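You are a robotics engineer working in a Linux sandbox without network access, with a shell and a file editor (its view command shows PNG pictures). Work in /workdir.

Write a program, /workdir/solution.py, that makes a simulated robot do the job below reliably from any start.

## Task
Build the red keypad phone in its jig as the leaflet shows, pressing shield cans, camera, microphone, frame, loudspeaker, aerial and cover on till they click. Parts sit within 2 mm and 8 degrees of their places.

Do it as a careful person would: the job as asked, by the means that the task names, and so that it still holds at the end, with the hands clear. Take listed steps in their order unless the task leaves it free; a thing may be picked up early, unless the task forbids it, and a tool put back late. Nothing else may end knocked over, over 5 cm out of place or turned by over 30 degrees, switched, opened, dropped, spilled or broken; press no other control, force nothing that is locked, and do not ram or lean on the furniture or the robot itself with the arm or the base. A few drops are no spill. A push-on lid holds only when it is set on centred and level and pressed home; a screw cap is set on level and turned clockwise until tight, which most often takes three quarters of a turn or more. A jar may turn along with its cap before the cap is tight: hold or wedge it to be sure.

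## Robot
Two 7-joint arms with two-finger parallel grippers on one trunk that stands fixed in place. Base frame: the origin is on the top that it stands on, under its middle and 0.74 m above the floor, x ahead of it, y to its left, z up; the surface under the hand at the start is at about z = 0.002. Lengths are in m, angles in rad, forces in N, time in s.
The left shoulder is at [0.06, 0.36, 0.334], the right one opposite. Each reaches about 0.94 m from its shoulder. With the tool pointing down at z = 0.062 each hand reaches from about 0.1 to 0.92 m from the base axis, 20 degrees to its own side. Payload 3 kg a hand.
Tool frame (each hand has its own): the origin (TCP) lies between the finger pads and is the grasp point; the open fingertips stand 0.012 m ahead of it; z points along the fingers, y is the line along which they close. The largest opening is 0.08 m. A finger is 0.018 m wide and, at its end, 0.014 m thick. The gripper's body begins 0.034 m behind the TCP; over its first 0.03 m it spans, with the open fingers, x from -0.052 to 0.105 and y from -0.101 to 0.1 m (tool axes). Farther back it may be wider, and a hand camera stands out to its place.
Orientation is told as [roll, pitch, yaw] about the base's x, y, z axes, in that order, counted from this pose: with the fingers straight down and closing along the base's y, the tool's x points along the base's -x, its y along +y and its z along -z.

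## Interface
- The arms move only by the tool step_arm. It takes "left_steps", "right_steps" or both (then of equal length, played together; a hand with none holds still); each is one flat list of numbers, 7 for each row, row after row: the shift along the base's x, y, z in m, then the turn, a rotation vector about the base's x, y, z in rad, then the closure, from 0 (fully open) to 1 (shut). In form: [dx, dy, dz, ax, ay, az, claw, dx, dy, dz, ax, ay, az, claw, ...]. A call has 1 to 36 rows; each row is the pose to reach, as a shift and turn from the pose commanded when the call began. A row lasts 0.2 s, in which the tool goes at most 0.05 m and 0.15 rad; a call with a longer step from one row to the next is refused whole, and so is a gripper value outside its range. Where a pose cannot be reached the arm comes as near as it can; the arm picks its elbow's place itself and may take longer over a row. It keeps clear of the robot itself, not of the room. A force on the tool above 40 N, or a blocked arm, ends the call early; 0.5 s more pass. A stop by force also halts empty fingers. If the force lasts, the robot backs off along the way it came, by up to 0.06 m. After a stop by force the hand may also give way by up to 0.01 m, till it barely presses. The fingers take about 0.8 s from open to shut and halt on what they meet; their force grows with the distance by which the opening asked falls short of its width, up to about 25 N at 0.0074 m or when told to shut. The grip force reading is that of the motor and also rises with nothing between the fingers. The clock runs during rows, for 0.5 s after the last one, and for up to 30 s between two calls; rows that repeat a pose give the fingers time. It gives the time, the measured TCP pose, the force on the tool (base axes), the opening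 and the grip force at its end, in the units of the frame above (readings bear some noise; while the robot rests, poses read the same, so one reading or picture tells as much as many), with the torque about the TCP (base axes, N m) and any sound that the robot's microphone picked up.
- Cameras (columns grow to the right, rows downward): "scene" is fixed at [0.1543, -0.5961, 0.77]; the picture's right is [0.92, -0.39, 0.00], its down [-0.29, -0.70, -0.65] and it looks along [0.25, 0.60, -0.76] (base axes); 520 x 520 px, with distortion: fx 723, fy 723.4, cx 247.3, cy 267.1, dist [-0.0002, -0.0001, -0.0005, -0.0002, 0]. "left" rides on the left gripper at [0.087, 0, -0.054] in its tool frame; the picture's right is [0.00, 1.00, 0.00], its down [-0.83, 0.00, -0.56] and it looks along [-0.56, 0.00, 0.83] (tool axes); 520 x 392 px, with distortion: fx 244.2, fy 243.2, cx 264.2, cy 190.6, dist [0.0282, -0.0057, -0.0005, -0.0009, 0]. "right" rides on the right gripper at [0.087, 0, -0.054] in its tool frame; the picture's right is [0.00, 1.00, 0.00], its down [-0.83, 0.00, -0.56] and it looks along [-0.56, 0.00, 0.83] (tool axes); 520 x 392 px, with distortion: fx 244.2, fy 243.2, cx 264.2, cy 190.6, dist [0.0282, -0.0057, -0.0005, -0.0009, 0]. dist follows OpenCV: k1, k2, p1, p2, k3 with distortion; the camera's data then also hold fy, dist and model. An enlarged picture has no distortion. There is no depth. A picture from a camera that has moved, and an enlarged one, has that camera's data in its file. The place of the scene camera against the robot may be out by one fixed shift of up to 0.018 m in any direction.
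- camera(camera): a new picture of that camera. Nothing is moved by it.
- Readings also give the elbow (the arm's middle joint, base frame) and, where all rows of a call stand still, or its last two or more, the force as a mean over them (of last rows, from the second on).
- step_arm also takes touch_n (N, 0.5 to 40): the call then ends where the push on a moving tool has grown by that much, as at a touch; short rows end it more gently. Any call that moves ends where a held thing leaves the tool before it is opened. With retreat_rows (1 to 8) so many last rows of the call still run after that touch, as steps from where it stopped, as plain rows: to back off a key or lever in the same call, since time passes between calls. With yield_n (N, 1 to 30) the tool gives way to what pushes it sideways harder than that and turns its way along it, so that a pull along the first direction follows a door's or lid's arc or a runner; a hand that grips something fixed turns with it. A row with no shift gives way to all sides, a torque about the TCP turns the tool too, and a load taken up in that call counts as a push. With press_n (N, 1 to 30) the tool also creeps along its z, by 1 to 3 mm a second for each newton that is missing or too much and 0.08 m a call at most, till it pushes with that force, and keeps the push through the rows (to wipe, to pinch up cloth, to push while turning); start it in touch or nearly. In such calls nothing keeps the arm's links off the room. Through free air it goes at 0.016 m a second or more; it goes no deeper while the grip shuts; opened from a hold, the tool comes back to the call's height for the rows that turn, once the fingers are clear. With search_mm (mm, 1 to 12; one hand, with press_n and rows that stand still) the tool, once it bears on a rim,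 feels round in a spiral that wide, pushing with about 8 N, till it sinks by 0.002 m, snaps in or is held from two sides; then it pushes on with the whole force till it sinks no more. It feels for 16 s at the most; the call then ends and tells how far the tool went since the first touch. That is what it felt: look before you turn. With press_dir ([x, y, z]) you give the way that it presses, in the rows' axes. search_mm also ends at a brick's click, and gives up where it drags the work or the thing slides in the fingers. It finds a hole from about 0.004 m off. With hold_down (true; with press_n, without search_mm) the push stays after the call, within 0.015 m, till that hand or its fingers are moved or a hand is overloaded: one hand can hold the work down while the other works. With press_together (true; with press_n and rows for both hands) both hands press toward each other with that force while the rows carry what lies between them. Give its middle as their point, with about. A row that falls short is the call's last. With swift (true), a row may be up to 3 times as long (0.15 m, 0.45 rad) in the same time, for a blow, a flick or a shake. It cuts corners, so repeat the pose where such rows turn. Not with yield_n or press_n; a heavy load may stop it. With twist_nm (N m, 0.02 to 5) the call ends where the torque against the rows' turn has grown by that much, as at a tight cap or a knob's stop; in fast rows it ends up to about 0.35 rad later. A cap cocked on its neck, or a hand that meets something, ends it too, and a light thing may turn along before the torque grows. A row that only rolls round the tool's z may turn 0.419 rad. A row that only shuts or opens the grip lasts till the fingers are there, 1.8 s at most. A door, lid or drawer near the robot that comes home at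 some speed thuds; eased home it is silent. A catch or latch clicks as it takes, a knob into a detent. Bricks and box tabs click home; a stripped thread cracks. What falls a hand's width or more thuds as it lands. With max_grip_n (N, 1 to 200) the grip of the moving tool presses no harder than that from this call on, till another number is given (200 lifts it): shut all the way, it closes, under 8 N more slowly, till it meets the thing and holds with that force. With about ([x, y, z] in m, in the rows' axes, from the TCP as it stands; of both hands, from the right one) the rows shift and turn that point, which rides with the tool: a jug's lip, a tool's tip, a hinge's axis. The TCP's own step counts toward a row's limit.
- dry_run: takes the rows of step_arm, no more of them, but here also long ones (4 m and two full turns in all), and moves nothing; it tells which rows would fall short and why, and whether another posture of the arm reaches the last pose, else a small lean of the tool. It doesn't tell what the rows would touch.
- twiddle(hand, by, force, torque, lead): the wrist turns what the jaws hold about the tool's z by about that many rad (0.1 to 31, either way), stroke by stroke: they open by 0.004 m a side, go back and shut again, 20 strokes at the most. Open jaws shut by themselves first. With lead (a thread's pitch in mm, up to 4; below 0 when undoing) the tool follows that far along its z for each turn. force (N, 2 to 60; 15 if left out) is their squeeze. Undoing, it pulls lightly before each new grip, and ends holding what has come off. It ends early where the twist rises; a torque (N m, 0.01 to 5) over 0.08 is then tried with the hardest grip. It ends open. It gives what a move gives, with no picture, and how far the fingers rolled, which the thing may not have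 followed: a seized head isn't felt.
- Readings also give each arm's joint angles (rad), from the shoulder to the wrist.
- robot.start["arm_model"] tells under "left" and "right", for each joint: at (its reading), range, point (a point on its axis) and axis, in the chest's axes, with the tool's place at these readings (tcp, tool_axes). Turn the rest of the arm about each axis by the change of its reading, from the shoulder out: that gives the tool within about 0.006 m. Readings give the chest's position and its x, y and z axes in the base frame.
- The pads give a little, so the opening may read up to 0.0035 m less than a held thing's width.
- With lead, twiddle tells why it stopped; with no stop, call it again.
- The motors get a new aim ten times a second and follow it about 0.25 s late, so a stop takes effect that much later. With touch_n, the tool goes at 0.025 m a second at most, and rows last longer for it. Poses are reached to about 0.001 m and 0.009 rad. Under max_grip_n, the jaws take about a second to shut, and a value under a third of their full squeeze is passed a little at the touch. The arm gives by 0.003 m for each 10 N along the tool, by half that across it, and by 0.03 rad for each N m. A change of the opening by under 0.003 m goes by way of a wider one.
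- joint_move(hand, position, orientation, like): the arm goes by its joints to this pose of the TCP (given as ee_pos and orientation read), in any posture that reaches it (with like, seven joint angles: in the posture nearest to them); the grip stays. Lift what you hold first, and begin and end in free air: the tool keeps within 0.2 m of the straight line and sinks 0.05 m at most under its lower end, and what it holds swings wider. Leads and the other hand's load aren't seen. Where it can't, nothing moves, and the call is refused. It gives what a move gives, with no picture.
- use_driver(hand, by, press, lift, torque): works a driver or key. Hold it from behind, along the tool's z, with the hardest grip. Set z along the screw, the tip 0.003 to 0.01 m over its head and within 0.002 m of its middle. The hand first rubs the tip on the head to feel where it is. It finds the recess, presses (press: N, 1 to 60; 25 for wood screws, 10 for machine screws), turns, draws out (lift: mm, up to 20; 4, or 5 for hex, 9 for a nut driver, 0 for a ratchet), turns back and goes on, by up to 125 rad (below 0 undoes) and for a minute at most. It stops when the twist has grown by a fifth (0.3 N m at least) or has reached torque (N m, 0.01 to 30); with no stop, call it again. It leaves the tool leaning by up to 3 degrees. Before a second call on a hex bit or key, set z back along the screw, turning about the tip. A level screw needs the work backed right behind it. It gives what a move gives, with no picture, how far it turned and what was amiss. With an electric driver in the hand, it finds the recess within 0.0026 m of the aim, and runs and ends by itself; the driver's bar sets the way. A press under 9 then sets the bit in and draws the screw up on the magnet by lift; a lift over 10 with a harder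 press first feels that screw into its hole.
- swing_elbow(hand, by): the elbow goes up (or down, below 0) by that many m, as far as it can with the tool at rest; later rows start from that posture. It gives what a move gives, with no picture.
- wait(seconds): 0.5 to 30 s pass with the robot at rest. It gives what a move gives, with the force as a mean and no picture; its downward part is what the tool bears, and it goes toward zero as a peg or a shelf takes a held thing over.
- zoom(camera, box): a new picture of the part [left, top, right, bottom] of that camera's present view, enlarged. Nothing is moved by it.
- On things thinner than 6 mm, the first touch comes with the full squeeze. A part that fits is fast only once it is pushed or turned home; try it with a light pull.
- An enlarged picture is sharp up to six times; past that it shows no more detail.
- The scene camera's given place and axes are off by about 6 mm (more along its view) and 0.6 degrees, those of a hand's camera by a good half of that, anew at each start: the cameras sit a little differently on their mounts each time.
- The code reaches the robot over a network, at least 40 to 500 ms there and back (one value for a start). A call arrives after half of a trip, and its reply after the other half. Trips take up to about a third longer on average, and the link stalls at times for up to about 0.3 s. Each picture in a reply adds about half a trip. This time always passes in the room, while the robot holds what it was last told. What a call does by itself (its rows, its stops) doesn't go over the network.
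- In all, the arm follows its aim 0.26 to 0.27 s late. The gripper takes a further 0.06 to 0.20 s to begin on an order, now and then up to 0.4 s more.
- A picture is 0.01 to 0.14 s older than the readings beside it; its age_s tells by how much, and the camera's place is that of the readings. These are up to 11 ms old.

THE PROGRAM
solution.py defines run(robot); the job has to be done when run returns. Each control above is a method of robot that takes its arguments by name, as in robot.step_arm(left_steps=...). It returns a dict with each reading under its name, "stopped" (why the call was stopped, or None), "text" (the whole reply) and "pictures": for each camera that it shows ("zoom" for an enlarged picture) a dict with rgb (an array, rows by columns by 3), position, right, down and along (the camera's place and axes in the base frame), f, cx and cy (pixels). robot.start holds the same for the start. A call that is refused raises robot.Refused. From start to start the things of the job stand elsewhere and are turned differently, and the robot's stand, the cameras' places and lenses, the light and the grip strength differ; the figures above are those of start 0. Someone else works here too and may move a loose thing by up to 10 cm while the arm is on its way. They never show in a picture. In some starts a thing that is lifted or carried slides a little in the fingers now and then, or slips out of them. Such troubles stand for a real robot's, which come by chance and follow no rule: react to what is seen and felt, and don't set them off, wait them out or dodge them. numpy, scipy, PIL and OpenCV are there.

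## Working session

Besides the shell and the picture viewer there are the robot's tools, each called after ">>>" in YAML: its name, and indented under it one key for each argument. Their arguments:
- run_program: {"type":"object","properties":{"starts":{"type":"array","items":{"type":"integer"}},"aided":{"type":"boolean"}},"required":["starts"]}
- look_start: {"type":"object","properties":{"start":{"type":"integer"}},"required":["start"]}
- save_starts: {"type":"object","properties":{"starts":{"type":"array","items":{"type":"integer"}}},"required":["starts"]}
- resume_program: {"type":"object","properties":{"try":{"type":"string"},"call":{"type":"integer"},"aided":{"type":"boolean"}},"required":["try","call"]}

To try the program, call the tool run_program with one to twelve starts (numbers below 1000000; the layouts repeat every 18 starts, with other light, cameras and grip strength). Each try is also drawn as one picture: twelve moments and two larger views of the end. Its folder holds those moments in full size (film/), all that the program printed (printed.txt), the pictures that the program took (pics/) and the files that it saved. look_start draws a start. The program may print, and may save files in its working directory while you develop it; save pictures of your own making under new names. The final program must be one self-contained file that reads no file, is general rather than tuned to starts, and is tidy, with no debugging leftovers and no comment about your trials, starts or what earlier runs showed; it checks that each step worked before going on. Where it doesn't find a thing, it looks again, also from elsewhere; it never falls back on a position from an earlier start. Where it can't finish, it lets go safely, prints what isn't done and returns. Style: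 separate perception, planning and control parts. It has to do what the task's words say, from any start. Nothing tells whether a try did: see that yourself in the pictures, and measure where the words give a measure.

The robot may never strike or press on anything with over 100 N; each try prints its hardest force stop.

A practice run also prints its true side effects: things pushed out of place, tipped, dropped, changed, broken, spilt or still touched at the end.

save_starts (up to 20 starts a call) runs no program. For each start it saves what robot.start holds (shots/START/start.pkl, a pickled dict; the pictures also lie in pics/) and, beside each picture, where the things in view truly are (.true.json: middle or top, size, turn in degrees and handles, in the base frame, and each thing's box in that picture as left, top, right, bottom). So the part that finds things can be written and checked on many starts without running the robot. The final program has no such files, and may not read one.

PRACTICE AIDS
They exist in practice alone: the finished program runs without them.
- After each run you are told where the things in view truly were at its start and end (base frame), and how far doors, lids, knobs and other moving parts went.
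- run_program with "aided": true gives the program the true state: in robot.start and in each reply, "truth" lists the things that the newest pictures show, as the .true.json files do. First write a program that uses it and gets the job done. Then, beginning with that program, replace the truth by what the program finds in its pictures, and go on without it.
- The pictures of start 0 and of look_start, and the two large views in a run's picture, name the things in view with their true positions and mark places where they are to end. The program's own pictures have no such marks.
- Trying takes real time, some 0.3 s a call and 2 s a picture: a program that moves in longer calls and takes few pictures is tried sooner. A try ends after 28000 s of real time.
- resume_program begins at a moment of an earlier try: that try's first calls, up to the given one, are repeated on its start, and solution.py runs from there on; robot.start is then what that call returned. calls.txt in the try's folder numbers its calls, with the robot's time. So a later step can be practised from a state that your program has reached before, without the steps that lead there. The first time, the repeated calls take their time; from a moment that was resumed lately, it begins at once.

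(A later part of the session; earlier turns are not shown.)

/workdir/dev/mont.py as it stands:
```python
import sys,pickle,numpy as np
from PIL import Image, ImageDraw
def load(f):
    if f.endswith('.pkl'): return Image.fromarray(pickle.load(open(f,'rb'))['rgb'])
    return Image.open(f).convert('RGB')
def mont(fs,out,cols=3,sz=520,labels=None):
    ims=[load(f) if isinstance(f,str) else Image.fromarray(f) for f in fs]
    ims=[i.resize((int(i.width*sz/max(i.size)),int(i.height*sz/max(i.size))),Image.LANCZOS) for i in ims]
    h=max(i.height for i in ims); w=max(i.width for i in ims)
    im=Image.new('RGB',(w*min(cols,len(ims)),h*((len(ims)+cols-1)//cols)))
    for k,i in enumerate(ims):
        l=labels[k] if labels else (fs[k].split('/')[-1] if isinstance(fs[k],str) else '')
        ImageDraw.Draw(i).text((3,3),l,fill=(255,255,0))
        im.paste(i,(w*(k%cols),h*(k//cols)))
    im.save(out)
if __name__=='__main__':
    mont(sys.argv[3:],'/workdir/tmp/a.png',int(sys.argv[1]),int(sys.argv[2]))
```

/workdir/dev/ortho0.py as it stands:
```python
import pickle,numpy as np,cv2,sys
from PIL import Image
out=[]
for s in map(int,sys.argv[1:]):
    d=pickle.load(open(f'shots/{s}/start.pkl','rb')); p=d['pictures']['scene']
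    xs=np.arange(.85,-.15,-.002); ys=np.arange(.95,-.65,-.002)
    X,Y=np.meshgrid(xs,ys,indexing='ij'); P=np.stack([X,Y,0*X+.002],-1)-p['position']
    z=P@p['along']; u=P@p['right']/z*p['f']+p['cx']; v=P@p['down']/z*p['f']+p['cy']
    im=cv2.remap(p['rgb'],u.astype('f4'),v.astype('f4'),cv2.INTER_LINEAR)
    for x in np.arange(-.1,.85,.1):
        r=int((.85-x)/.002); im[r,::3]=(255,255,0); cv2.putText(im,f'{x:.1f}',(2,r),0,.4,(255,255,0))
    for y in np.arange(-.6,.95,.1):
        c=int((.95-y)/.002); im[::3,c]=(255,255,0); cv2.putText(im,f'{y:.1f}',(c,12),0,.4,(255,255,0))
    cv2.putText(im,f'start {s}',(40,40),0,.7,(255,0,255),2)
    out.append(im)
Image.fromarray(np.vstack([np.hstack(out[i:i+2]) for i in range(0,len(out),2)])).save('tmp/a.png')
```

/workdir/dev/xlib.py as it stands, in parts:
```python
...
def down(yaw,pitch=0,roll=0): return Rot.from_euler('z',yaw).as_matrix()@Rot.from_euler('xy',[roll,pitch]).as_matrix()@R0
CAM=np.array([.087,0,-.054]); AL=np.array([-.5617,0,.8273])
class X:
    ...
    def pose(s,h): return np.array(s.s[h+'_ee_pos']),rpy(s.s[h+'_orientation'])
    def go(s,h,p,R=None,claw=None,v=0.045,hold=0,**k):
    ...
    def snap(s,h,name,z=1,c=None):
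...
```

View /workdir/tmp/a.png

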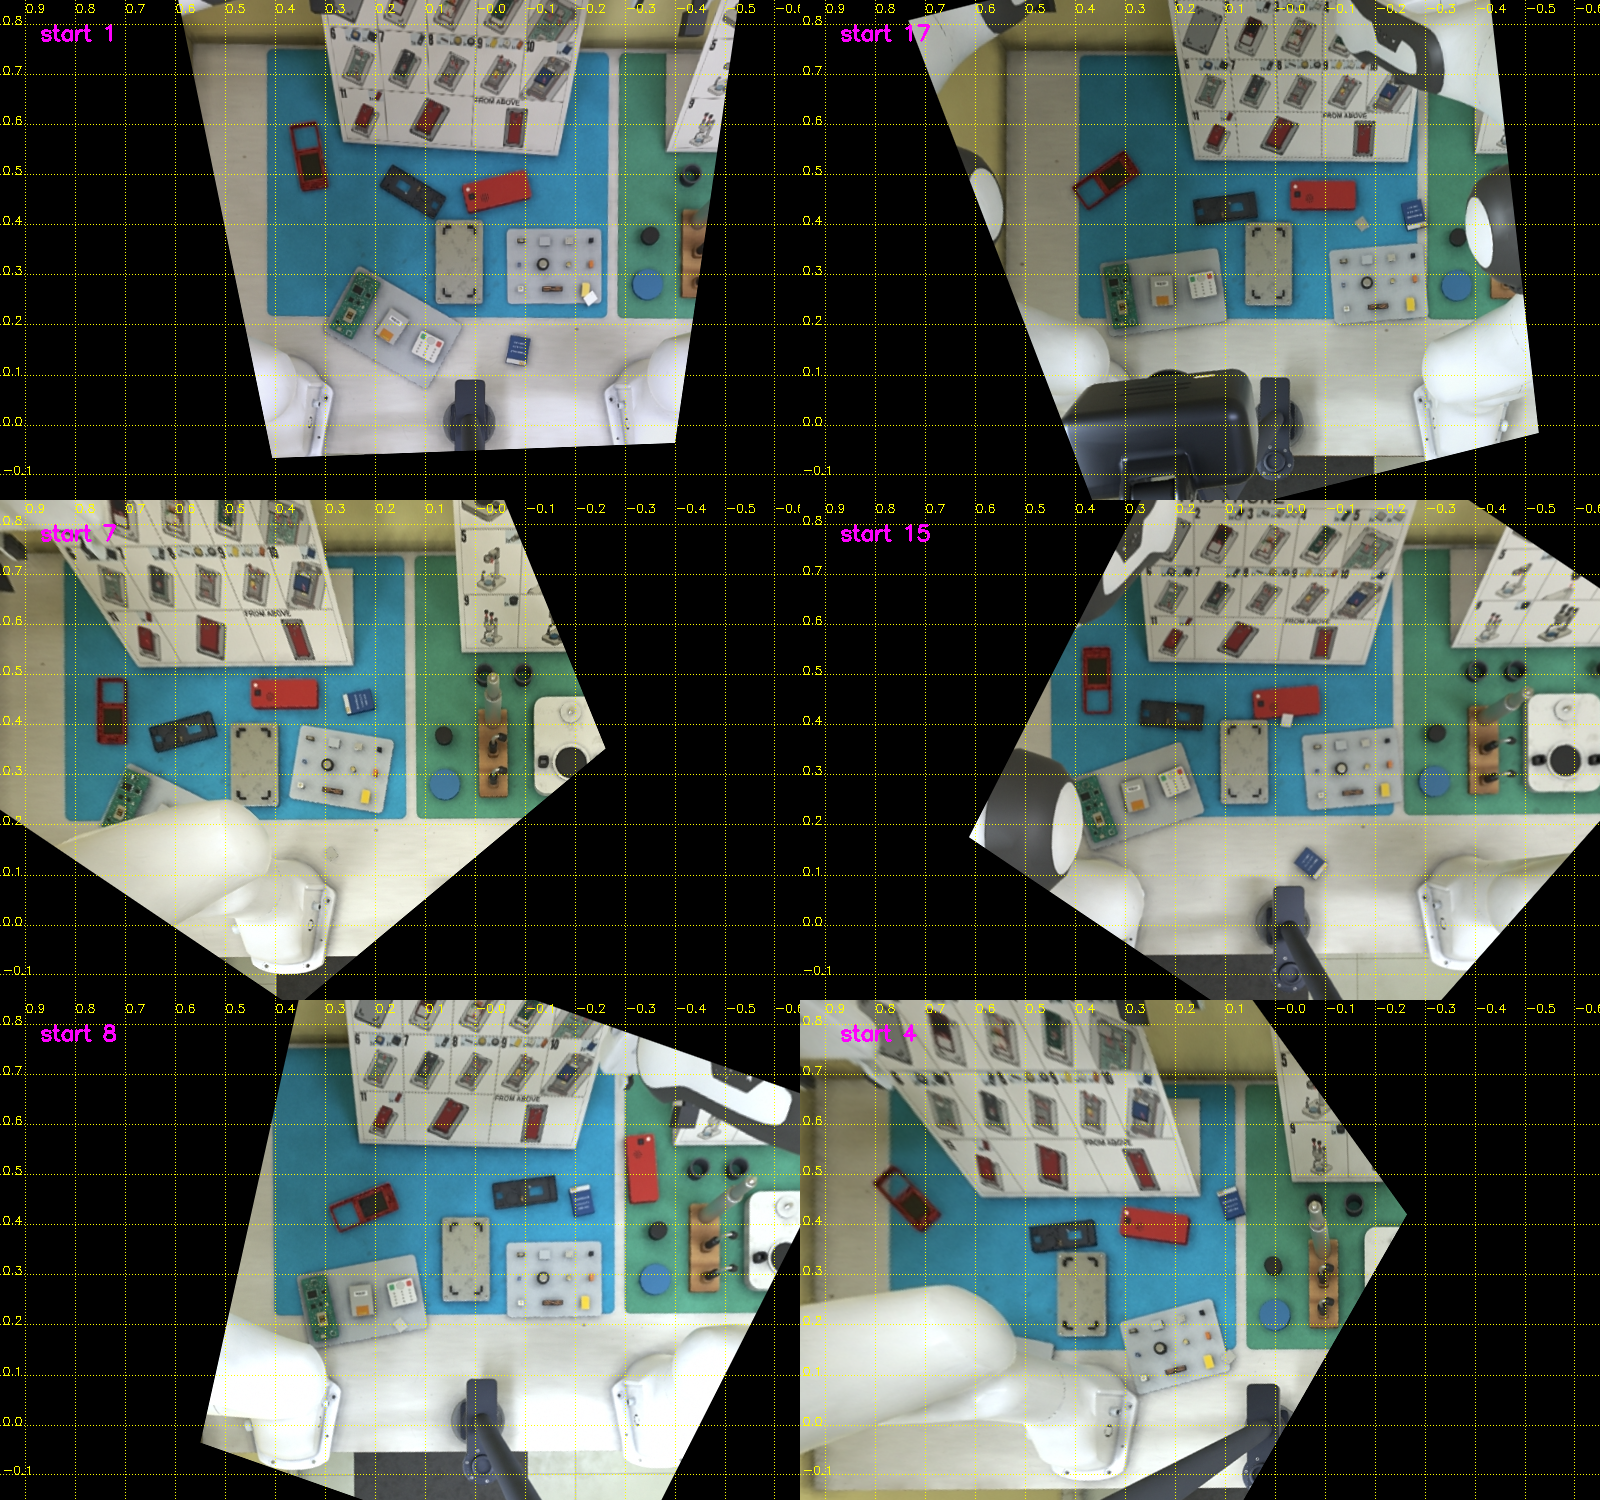

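```bash
cd /workdir
cat >> dev/xlib.py <<'EOF'
    def view(s,h,name,pt,rad,yaw,ang,height):
        "tool down; camera at that height over pt, seeing it at ang from the vertical"
        R=down(yaw); pt=np.array(pt,float); fw=np.array([np.cos(yaw),np.sin(yaw),0])
        cam=pt+[0,0,height]-fw*height*np.tan(ang)
        s.go(h,cam-R@CAM,R,hold=1)
        return s.shot(h,name,pt,rad)
    def shot(s,h,name,pt,rad):
        p,R=s.pose(h); c=R.T@(np.array(pt)-p)-CAM
        zc=c@AL; u=264.2+244.2*c[1]/zc; v=190.6+243.2*(c@[-.8273,0,-.5617])/zc
        z=min(6,196/(244*rad/zc)); hh=196/z; w=260/z
        u=np.clip(u,w,520-w); v=np.clip(v,hh,392-hh)
        return s.snap(h,name,z=z,c=(u,v))
EOF
cp dev/xlib.py solution.py; cat >> solution.py <<'EOF'
def run(robot):
    x=X(robot)
    x.go('right',[0.4,-0.5,0.3])
    x.go('left',[0.4,0.33,0.27])
    def at(c,yaw,l): 
        a=np.radians(yaw); return np.array(c)+[np.cos(a)*l[0]-np.sin(a)*l[1],np.sin(a)*l[0]+np.cos(a)*l[1],0]
    D=np.radians
    def multi(n,c,yaw,ls,rad,views):
        for k,(az,an,hg) in enumerate(views):
            for j,l in enumerate(ls):
                x.view('left',f'{n}_{k}_{j}',at(c,yaw,l),rad,D(az),D(an),hg)
                if x.s['stopped']: return
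        p,_=x.pose('left'); x.go('left',[p[0],p[1],.1])
    L3=[(0,-.042),(0,0),(0,.042)]
    x.go('left',[0.5,0.33,0.15])
    multi('shell',[0.536, 0.316, 0.006],-115,L3,.034,[(0,14,.13),(0,42,.11),(-60,42,.11),(-120,42,.11)])
    x.go('left',[0.42,0.3,0.12],down(0))
    multi('board',[0.3, 0.315, 0.015],-112,L3,.034,[(0,14,.13),(0,40,.11),(-70,40,.11),(70,40,.11)])
    x.go('left',[0.36,0.24,0.12],down(0))
    multi('display',[0.267, 0.24, 0.015],-118,[(0,0)],.04,[(0,16,.14),(-30,35,.12),(30,35,.12)])
    multi('keypad',[0.234, 0.167, 0.015],-111,[(0,0)],.036,[(0,16,.14),(-30,35,.12),(-90,40,.11)])
    x.go('left',[0.42,0.15,0.12],down(0))
    multi('frame',[0.44, 0.156, 0.005],-2,L3,.034,[(0,42,.11),(-90,14,.13),(-90,42,.11),(90,42,.11)])
    x.go('left',[0.38,0.05,0.12],down(0))
    multi('jig',[0.312, 0.04, 0.012],-90,[(0,-.06),(0,.06)],.04,[(0,18,.13),(0,42,.11),(-90,42,.11),(90,42,.11)])
    x.go('left',[0.38,0.0,0.12],down(0))
    multi('cover',[0.43,-0.07,.012],-50,[(0,0)],.075,[(0,35,.15),(-90,25,.2),(90,25,.2)])
    x.go('left',[0.38,-0.1,0.12],down(0))
    S={'earpiece':[0.33, -0.062, 0.015],'microphone':[0.284, -0.057, 0.014],'torch':[0.236, -0.058, 0.016],'aerial':[0.235, -0.12, 0.015],'speaker':[0.283, -0.103, 0.016],'ped':[.329,-.108,.012],'scan':[0.328, -0.156, 0.012],'motor':[0.282, -0.153, 0.015],'sim':[0.233, -0.184, 0.013],'jack':[0.281, -0.197, 0.016],'camera':[0.327, -0.198, 0.016],'lcan':[0.353, -0.278, 0.003]}
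    for k,(az,an,hg) in enumerate([(0,10,.1),(0,52,.085),(-90,52,.085)]):
        for n,c in S.items(): x.view('left',f'{n}_{k}_0',c,.022 if n=='aerial' else .012,D(az),D(an),hg)
    multi('battery',[0.421, -0.309, 0.006],176,[(0,0)],.04,[(-90,40,.12),(0,40,.12),(90,20,.14)])
EOF
```

```text
(no output)
```

>>> run_program:
  starts: [0]

```text
start 0: the program ran to its end; ended at 138 s after 196 calls; force stops 2, the hardest at 42 N; side effects: none; picture: runs/006_start0/film.png
truly, at the start (base frame, m): front shell middle [0.536, 0.316, 0.006], turned -115.0 degrees; keypad middle [0.234, 0.167, 0.015], turned -111.0 degrees; display middle [0.267, 0.24, 0.015], turned -118.0 degrees; earpiece middle [0.33, -0.062, 0.015], turned -91.0 degrees; circuit board middle [0.3, 0.315, 0.015], turned -112.0 degrees; vibration motor middle [0.282, -0.153, 0.015], turned -91.0 degrees; earphone jack middle [0.281, -0.197, 0.016], turned -91.0 degrees; torch module middle [0.236, -0.058, 0.016], turned -91.0 degrees; sim card middle [0.233, -0.184, 0.013], turned -91.0 degrees; phone battery middle [0.421, -0.309, 0.006], turned 176.0 degrees; large shield can middle [0.353, -0.278, 0.003], turned -134.0 degrees; small shield can middle [0.328, -0.156, 0.012], turned -91.0 degrees; phone camera middle [0.327, -0.198, 0.016], turned -91.0 degrees; microphone middle [0.284, -0.057, 0.014], turned -91.0 degrees; inner frame middle [0.44, 0.156, 0.005], turned -2.0 degrees; round loudspeaker middle [0.283, -0.103, 0.016], turned -91.0 degrees
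truly, at the end (base frame, m): front shell middle [0.536, 0.316, 0.006], turned -115.0 degrees; earpiece middle [0.33, -0.062, 0.015], turned -91.0 degrees; vibration motor middle [0.282, -0.153, 0.015], turned -91.0 degrees; earphone jack middle [0.281, -0.197, 0.016], turned -91.0 degrees; torch module middle [0.236, -0.058, 0.016], turned -91.0 degrees; sim card middle [0.233, -0.184, 0.013], turned -91.0 degrees; phone battery middle [0.421, -0.309, 0.006], turned 176.0 degrees; large shield can middle [0.353, -0.278, 0.003], turned -134.0 degrees; small shield can middle [0.328, -0.156, 0.012], turned -91.0 degrees; phone camera middle [0.327, -0.198, 0.016], turned -91.0 degrees; inner frame middle [0.44, 0.156, 0.005], turned -2.0 degrees; round loudspeaker middle [0.283, -0.103, 0.016], turned -91.0 degrees; aerial middle [0.235, -0.12, 0.015], turned -91.0 degrees; back cover middle [0.447, -0.096, 0.008], turned -39.0 degrees; small parts mat middle [0.283, -0.127, 0.008], turned -91.0 degrees; pillar middle [0.395, -0.445, 0.086], turned -90.0 degrees
STOP stopped in row 1 (left hand): the force on the tool passed its limit at 40 N (the readings are from after the stop); the commanded pose is now the measured one
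STOP stopped in row 1 (left hand): the force on the tool passed its limit at 42 N (the readings are from after the stop); the commanded pose is now the measured one
```

```bash
cd /workdir; cat runs/006_start0/printed.txt | tail; ls runs/006_start0/*.pkl | wc -l
```

```text
STOP stopped in row 1 (left hand): the force on the tool passed its limit at 40 N (the readings are from after the stop); the commanded pose is now the measured one
STOP stopped in row 1 (left hand): the force on the tool passed its limit at 42 N (the readings are from after the stop); the commanded pose is now the measured one
90
```

```bash
cd /workdir; cat > dev/meas.py <<'EOF'
import pickle,glob,numpy as np,cv2,sys
from scipy.spatial.transform import Rotation as Rot
from PIL import Image
np.set_printoptions(suppress=True,linewidth=170)
dR=Rot.from_rotvec(np.array([-1.54,-3.38,2.88])/1000).as_matrix(); dt=np.array([.78,.56,-4.66])
class V:
    def __init__(s,f):
        p=pickle.load(open(f,'rb')); R=np.array([p['right'],p['down'],p['along']]).T; u,_,v=np.linalg.svd(R); R=u@v
        s.t=np.array(p['position'])*1000+R@dt; s.R=R@dR; s.f=p['f']; s.c=np.array([p['cx'],p['cy']]); s.rgb=p['rgb']; s.name=f
    def proj(s,P):
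        c=(P-s.t)@s.R; return c[...,:2]/c[...,2:]*s.f+s.c
POSE={'shell':([536,316,2],-115),'board':([300,315,13],-112),'display':([267,240,13],-118),'keypad':([234,167,13],-111),'frame':([440,156,2],-2),'jig':([312,40,2],-90),'cover':([447,-96,2],-39),
'earpiece':([330,-62,13],-91),'microphone':([284,-57,13],-91),'torch':([236,-58,13],-91),'aerial':([235,-120,13],-91),'speaker':([283,-103,13],-91),'ped':([329,-108,6],-91),'scan':([328,-156,11],-91),'motor':([282,-153,13],-91),'sim':([233,-184,13],-91),'jack':([281,-197,13],-91),'camera':([327,-198,13],-91),'lcan':([353,-278,1],-134),'battery':([421,-309,2],176)}
def views(n,k='*'): return [V(f) for f in sorted(glob.glob(f'/workdir/runs/006_start0/{n}_{k}_*.pkl'))]
def ortho(vs,c,yaw,z,hx,hy,s,gain=1,grid=5):
    xs=np.arange(-hx*s,hx*s+1)/s; ys=-np.arange(-hy*s,hy*s+1)/s; X,Y=np.meshgrid(xs,ys)
    R=Rot.from_euler('z',yaw,degrees=True).as_matrix(); P=np.stack([X,Y,0*X+z],-1)@R.T+c
    out=np.zeros(X.shape+(3,),np.uint8); best=np.zeros(X.shape)
    for v in vs:
        u=v.proj(P).astype('f4'); w=np.minimum(np.minimum(u[...,0],519-u[...,0]),np.minimum(u[...,1],391-u[...,1]))
        im=cv2.remap(v.rgb,u[...,0],u[...,1],cv2.INTER_CUBIC); m=w>best; out[m]=im[m]; best[m]=w[m]
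    if gain!=1: out=(255*(out/255.)**(1/gain)).astype(np.uint8)
    if grid:
        for x in np.arange(-(hx//grid)*grid,hx+1,grid):
            for y in np.arange(-(hy//grid)*grid,hy+1,grid): 
                cv2.circle(out,(int((x+hx)*s),int((hy-y)*s)),1,(255,0,255),-1)
            if x%(2*grid)==0: cv2.putText(out,'%d'%x,(int((x+hx)*s)-8,10),0,.35,(255,255,0))
        for y in np.arange(-(hy//grid)*grid,hy+1,grid):
            if y%(2*grid)==0: cv2.putText(out,'%d'%y,(0,int((hy-y)*s)+4),0,.35,(255,255,0))
    return out
EOF
python3 -c "
import sys; sys.path.insert(0,'dev')
from meas import *
Image.fromarray(np.hstack([ortho(views(n,k),*POSE[n],z,30,68,9,g) for n,k,z,g in [('shell',0,3,1.5),('board',0,1,1),('frame',1,4,1.7)]])).save('tmp/a.png')
"
```

```text
(no output)
```

View /workdir/tmp/a.png

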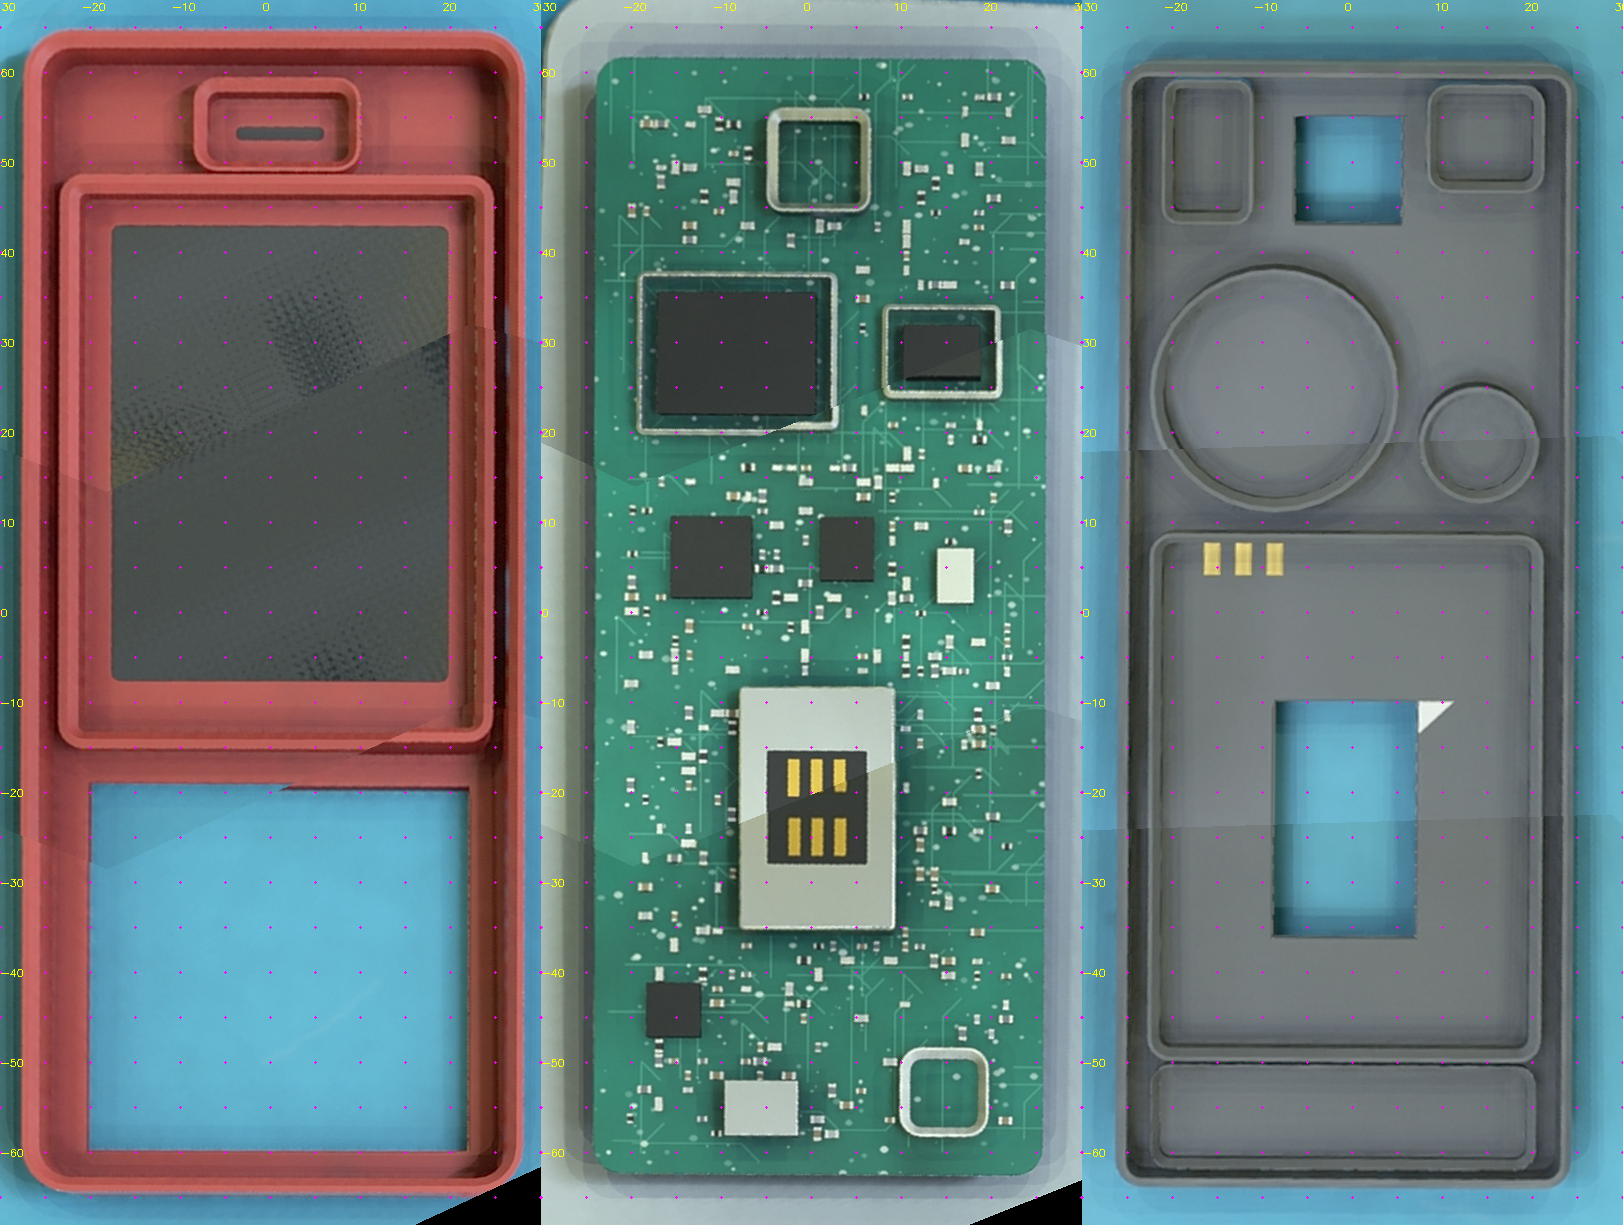

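```bash
cd /workdir; python3 -c "
import sys; sys.path.insert(0,'dev')
from meas import *
from mont import mont
d='runs/006_start0/'
ims=[];L=[]
for n in ['earpiece','microphone','torch','aerial','speaker','ped','scan','motor','sim','jack','camera','lcan']:
    for k in (1,2):
        v=views(n,k)[0]; c=v.proj(np.array(POSE[n][0])+[-1,-.8,0]); r={'aerial':195,'speaker':190,'ped':190,'sim':190,'lcan':190}.get(n,130)
        im=cv2.getRectSubPix(v.rgb,(2*r,2*r),tuple(map(float,c)))[::-1,::-1]; ims.append(np.ascontiguousarray(im)); L.append(n)
mont(ims,'tmp/a.png',6,270,L)
"
```

```text
(no output)
```

View /workdir/tmp/a.png

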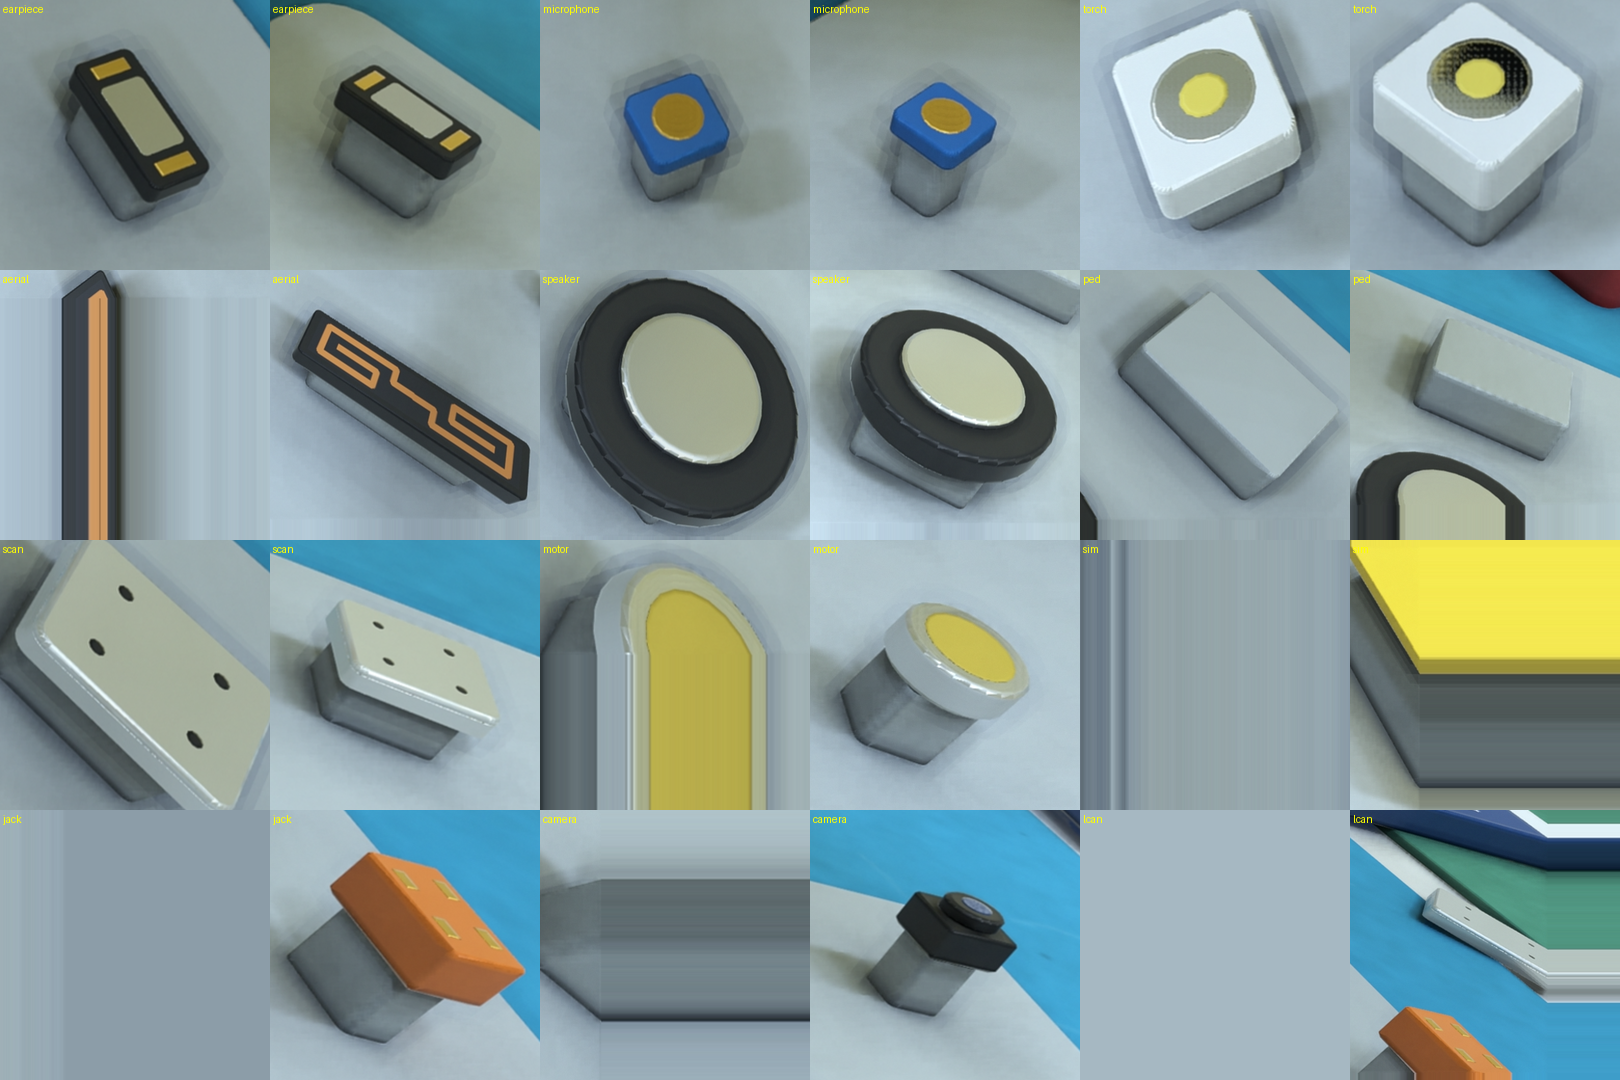

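```bash
cd /workdir; python3 -c "
import sys,os; sys.path.insert(0,'dev')
from meas import *
fs=sorted(glob.glob('runs/006_start0/*.pkl'))
for f in fs:
    p=pickle.load(open(f,'rb')); n=os.path.basename(f)[:-4]
    if n.endswith('_0'): print(n,p['pose'][0],np.degrees(Rot.from_matrix(p['pose'][1]@np.diag([-1,1,-1])).as_euler('xyz')).round(0),end=' | ')
"; sed -n '1,200p' runs/006_start0/calls.txt | awk '{printf "%s:%s:%s ",$1,$2,substr($4,1,2)}' | head -c 2500
```

```text
aerial_0_0 [ 0.3002 -0.0061  0.0936] [-9. -5. 73.] | aerial_1_0 [ 0.2902 -0.0336  0.0763] [-12.  -7.  56.] | aerial_2_0 [ 0.2782 -0.0522  0.0574] [-14. -10.  31.] | battery_0_0 [ 0.2766 -0.0577  0.0374] [-13. -12.   6.] | board_0_0 [0.3155 0.3301 0.0939] [-0. -0.  0.] | board_1_0 [0.3053 0.3214 0.0771] [-0.  0.  0.] | board_2_0 [0.301  0.3153 0.0701] [  0.   0. -31.] | board_3_0 [0.3005 0.3162 0.07  ] [0. 0. 1.] | camera_0_0 [ 0.3011 -0.0221  0.0874] [-11.  -6.  66.] | camera_1_0 [ 0.2822 -0.051   0.0655] [-14.  -8.  47.] | camera_2_0 [ 0.2774 -0.0647  0.0444] [-14. -13.   5.] | cover_0_0 [0.2851 0.0223 0.1021] [-4. -2. 87.] | cover_1_0 [0.2863 0.0206 0.1041] [-5. -3. 84.] | cover_2_0 [0.3029 0.0066 0.1106] [-5. -3. 85.] | display_0_0 [0.3162 0.239  0.1   ] [ 0. -0.  0.] | display_1_0 [0.28   0.2396 0.0849] [ -0.   0. -24.] | display_2_0 [0.2799 0.2391 0.0837] [ -0.   0. -12.] | earpiece_0_0 [0.304  0.0046 0.1005] [-6. -3. 83.] | earpiece_1_0 [ 0.3034 -0.0315  0.0845] [-12.  -7.  63.] | earpiece_2_0 [ 0.2828 -0.0542  0.0623] [-14.  -9.  42.] | frame_0_0 [0.4293 0.115  0.0593] [ 0. -0.  0.] | frame_1_0 [0.4349 0.0615 0.0823] [  0.   0. -90.] | frame_2_0 [0.4376 0.1257 0.0602] [  0.   0. -90.] | frame_3_0 [0.4384 0.1249 0.0635] [ -1.  -0. 129.] | jack_0_0 [ 0.3001 -0.02    0.0884] [-11.  -6.  67.] | jack_1_0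 [ 0.2826 -0.0474  0.0671] [-13.  -8.  48.] | jack_2_0 [ 0.2763 -0.0621  0.0465] [-14. -13.   8.] | jig_0_0 [0.4247 0.121  0.1008] [ -4.  -3. 112.] | jig_1_0 [0.4152 0.1133 0.1008] [ -6.  -3. 105.] | jig_2_0 [0.2521 0.0519 0.0676] [  0.   0. -90.] | jig_3_0 [0.2588 0.0283 0.0694] [-1. -1. 98.] | keypad_0_0 [0.2795 0.1677 0.1005] [0. 0. 0.] | keypad_1_0 [0.2385 0.1648 0.0809] [  0.   0. -30.] | keypad_2_0 [0.2346 0.1742 0.0715] [ -0.   0. -90.] | lcan_0_0 [ 0.3041 -0.0312  0.0858] [-12.  -7.  64.] | lcan_1_0 [ 0.283  -0.0552  0.0637] [-14.  -8.  46.] | lcan_2_0 [ 0.2768 -0.0606  0.0373] [-13. -12.   5.] | microphone_0_0 [0.3038 0.0025 0.0984] [-7. -4. 80.] | microphone_1_0 [ 0.3011 -0.0313  0.0817] [-12.  -7.  61.] | microphone_2_0 [ 0.282  -0.0528  0.0609] [-14. -10.  38.] | motor_0_0 [ 0.3014 -0.0129  0.0905] [-10.  -6.  69.] | motor_1_0 [ 0.2869 -0.0414  0.0699] [-13.  -8.  50.] | motor_2_0 [ 0.2791 -0.0553  0.0498] [-14. -12.  16.] | ped_0_0 [ 0.3008 -0.0089  0.0922] [-9. -5. 71.] | ped_1_0 [ 0.2884 -0.0359  0.0722] [-12.  -8.  53.] | ped_2_0 [ 0.2787 -0.0528  0.0527] [-14. -11.  23.] | scan_0_0 [ 0.3009 -0.01    0.0912] [-10.  -5.  70.] | scan_1_0 [ 0.2877 -0.0393  0.0713] [-13.  -8.  52.] | scan_2_0 [ 0.2795 -0.0552  0.0515] [-14. -12.  20.] | shell_0_0 [0.5524 0.3357 0.085 ] [0. 0. 0.] | shell_1_0 [0.4872 0.3335 0.0637] [0. 0. 0.] | shell_2_0 [0.4919 0.3426 0.0637] [  0.  -0. -60.] | shell_3_0 [0.5072 0.3464 0.0624] [   0.    0. -120.] | sim_0_0 [ 0.2999 -0.0162  0.0895] [-10.  -6.  68.] | sim_1_0 [ 0.2842 -0.0444  0.0684] [-13.  -8.  49.] | sim_2_0 [ 0.2768 -0.0583  0.049 ] [-14. -12.  12.] | speaker_0_0 [ 0.2996 -0.0067  0.0935] [-9. -5. 72.] | speaker_1_0 [ 0.2884 -0.0351  0.0745] [-12.  -7.  54.] | speaker_2_0 [ 0.278  -0.0527  0.0552] [-14. -11.  27.] | torch_0_0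 [ 0.3026 -0.0006  0.0957] [-8. -4. 76.] | torch_1_0 [ 0.2939 -0.0317  0.0776] [-12.  -7.  57.] | torch_2_0 [ 0.2795 -0.052   0.0585] [-14. -10.  34.] | 1:3.2:st 2:4.5:st 3:5.9:st 4:7.1:st 5:7.2:zo 6:8.2:st 7:8.2:zo 8:9.2:st 9:9.3:zo 10:10.9:st 11:11.0:zo 12:12.0:st 13:12.0:zo 14:13.0:st 15:13.1:zo 16:15.6:st 17:15.6:zo 18:16.6:st 19:16.7:zo 20:17.7:st 21:17.7:zo 22:20.1:st 23:20.2:zo 24:21.2:st 25:21.3:zo 26:22.3:st 27:22.3:zo 28:23.1:st 29:26.7:st 30:29.3:st 31:29.3:zo 32:30.4:st 33:30.4:zo 34:31.4:st 35:31.5:zo 36:32.8:st 37:32.8:zo 38:33.6:st 39:33.7:zo 40:34.7:st 41:34.7:zo 42:36.4:st 43:36.5:zo 44:37.7:st 45:37.8:zo 46:39.2:st 47:39.3:zo 48:41.9:st 49:41.9:zo 50:44.3:st 51:44.4:zo 52:45.4:st 53:45.5:zo 54:46.2:st 55:48.6:st 56:49.8:st 57:49.9:zo 58:51.4:st 59:51.4:zo 60:52.4:st 61:52.5:zo 62:53.3:st 63:54.6:st 64:54.6:zo 65:56.3:st 66:56.3:zo 67:58.7:st 68:58.8:zo 69:59.6:st 70:62.9:st 71:64.1:st 72:64.1:zo 73:65.2:st 74:65.2:zo 75:66.2:st 76:66.3:zo 77:69.5:st 78:69.6:zo 79:70.6:st 80:70.6:zo 81:71.6:st 82:71.7:zo 83:72.7:st 84:72.8:zo 85:73.8:st 86:73.8:zo 87:74.8:st 88:74.9:zo 89:79.3:st 90:79.3:zo 91:80.2:st 92:80.2:zo 93:81.0:st 94:81.1:zo 95:82.0:st 96:83.0:st 97:83.8:st 98:83.8:zo 99:84.7:st 100:84.7:zo 101:85.5:st 102:85.6:zo 103:86.4:st 104:86.5:zo 105:91.7:st 106:91.7:zo 107:93.1:st 108:93.2:zo 109:98.4:st 110:98.5:zo 111:99.3:st 112:99.4:zo 113:100.2:st 114:101.2:st 115:102.0:st 116:102.0:zo 117:102.8:st 118:102.9:zo 119:103.7:st 120:103.8:zo 121:104.6:st 122:105.4:st 123:106.2:st 124:106.3:zo 125:107.1:st 126:107.2:zo 127:108.0:st 128:108.1:zo 129:108.9:st 130:108.9:zo 131:109.7:st 132:109.8:zo 133:110.6:st 134:110.7:zo 135:111.5:st 136:111.5:zo 137:112.3:st 138:112.4:zo 139:113.2:st 140:113.3:zo 141:114.1:st 142:114.1:zo 143:114.9:st 144:115.0:zo 145:115.8:st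 146:115.8:zo 147:116.7:st 148:116.7:zo 149:117.5:st 150:117.6:zo 151:118.4:st 152:118.5:zo 153:119.3:st 154:119.3:zo 155:120.2:st 156:120.2:zo 157:121.0:st 158:121.1:zo 159:121.9:st 160:122.0:zo 161:122.8:st 162:122.8:zo 163:123.6:st 164:123.7:zo 165:124.5:st 166:124.6:zo 167:125.4:st 168:125.4:zo 169:126.2:st 170:126.3:zo 171:127.1:st 172:127.2:zo 173:128.0:st 174:128.0:zo 175:128.8:st 176:128.9:zo 177:129.7:st 178:129.8:zo 179:130.6:st 180:130.7:zo 181:131.5:st 182:131.6:zo 183:132.4:st 184:132.4:zo 185:133.3:st 186:133.3:zo 187:134.1:st 188:134.2:zo 189:135.0:st 190:135.0:zo 191:135.9:st 192:136.0:zo 193:136.9:st 194:137.0:zo 195:137.8:st 196:137.9:zo 
```

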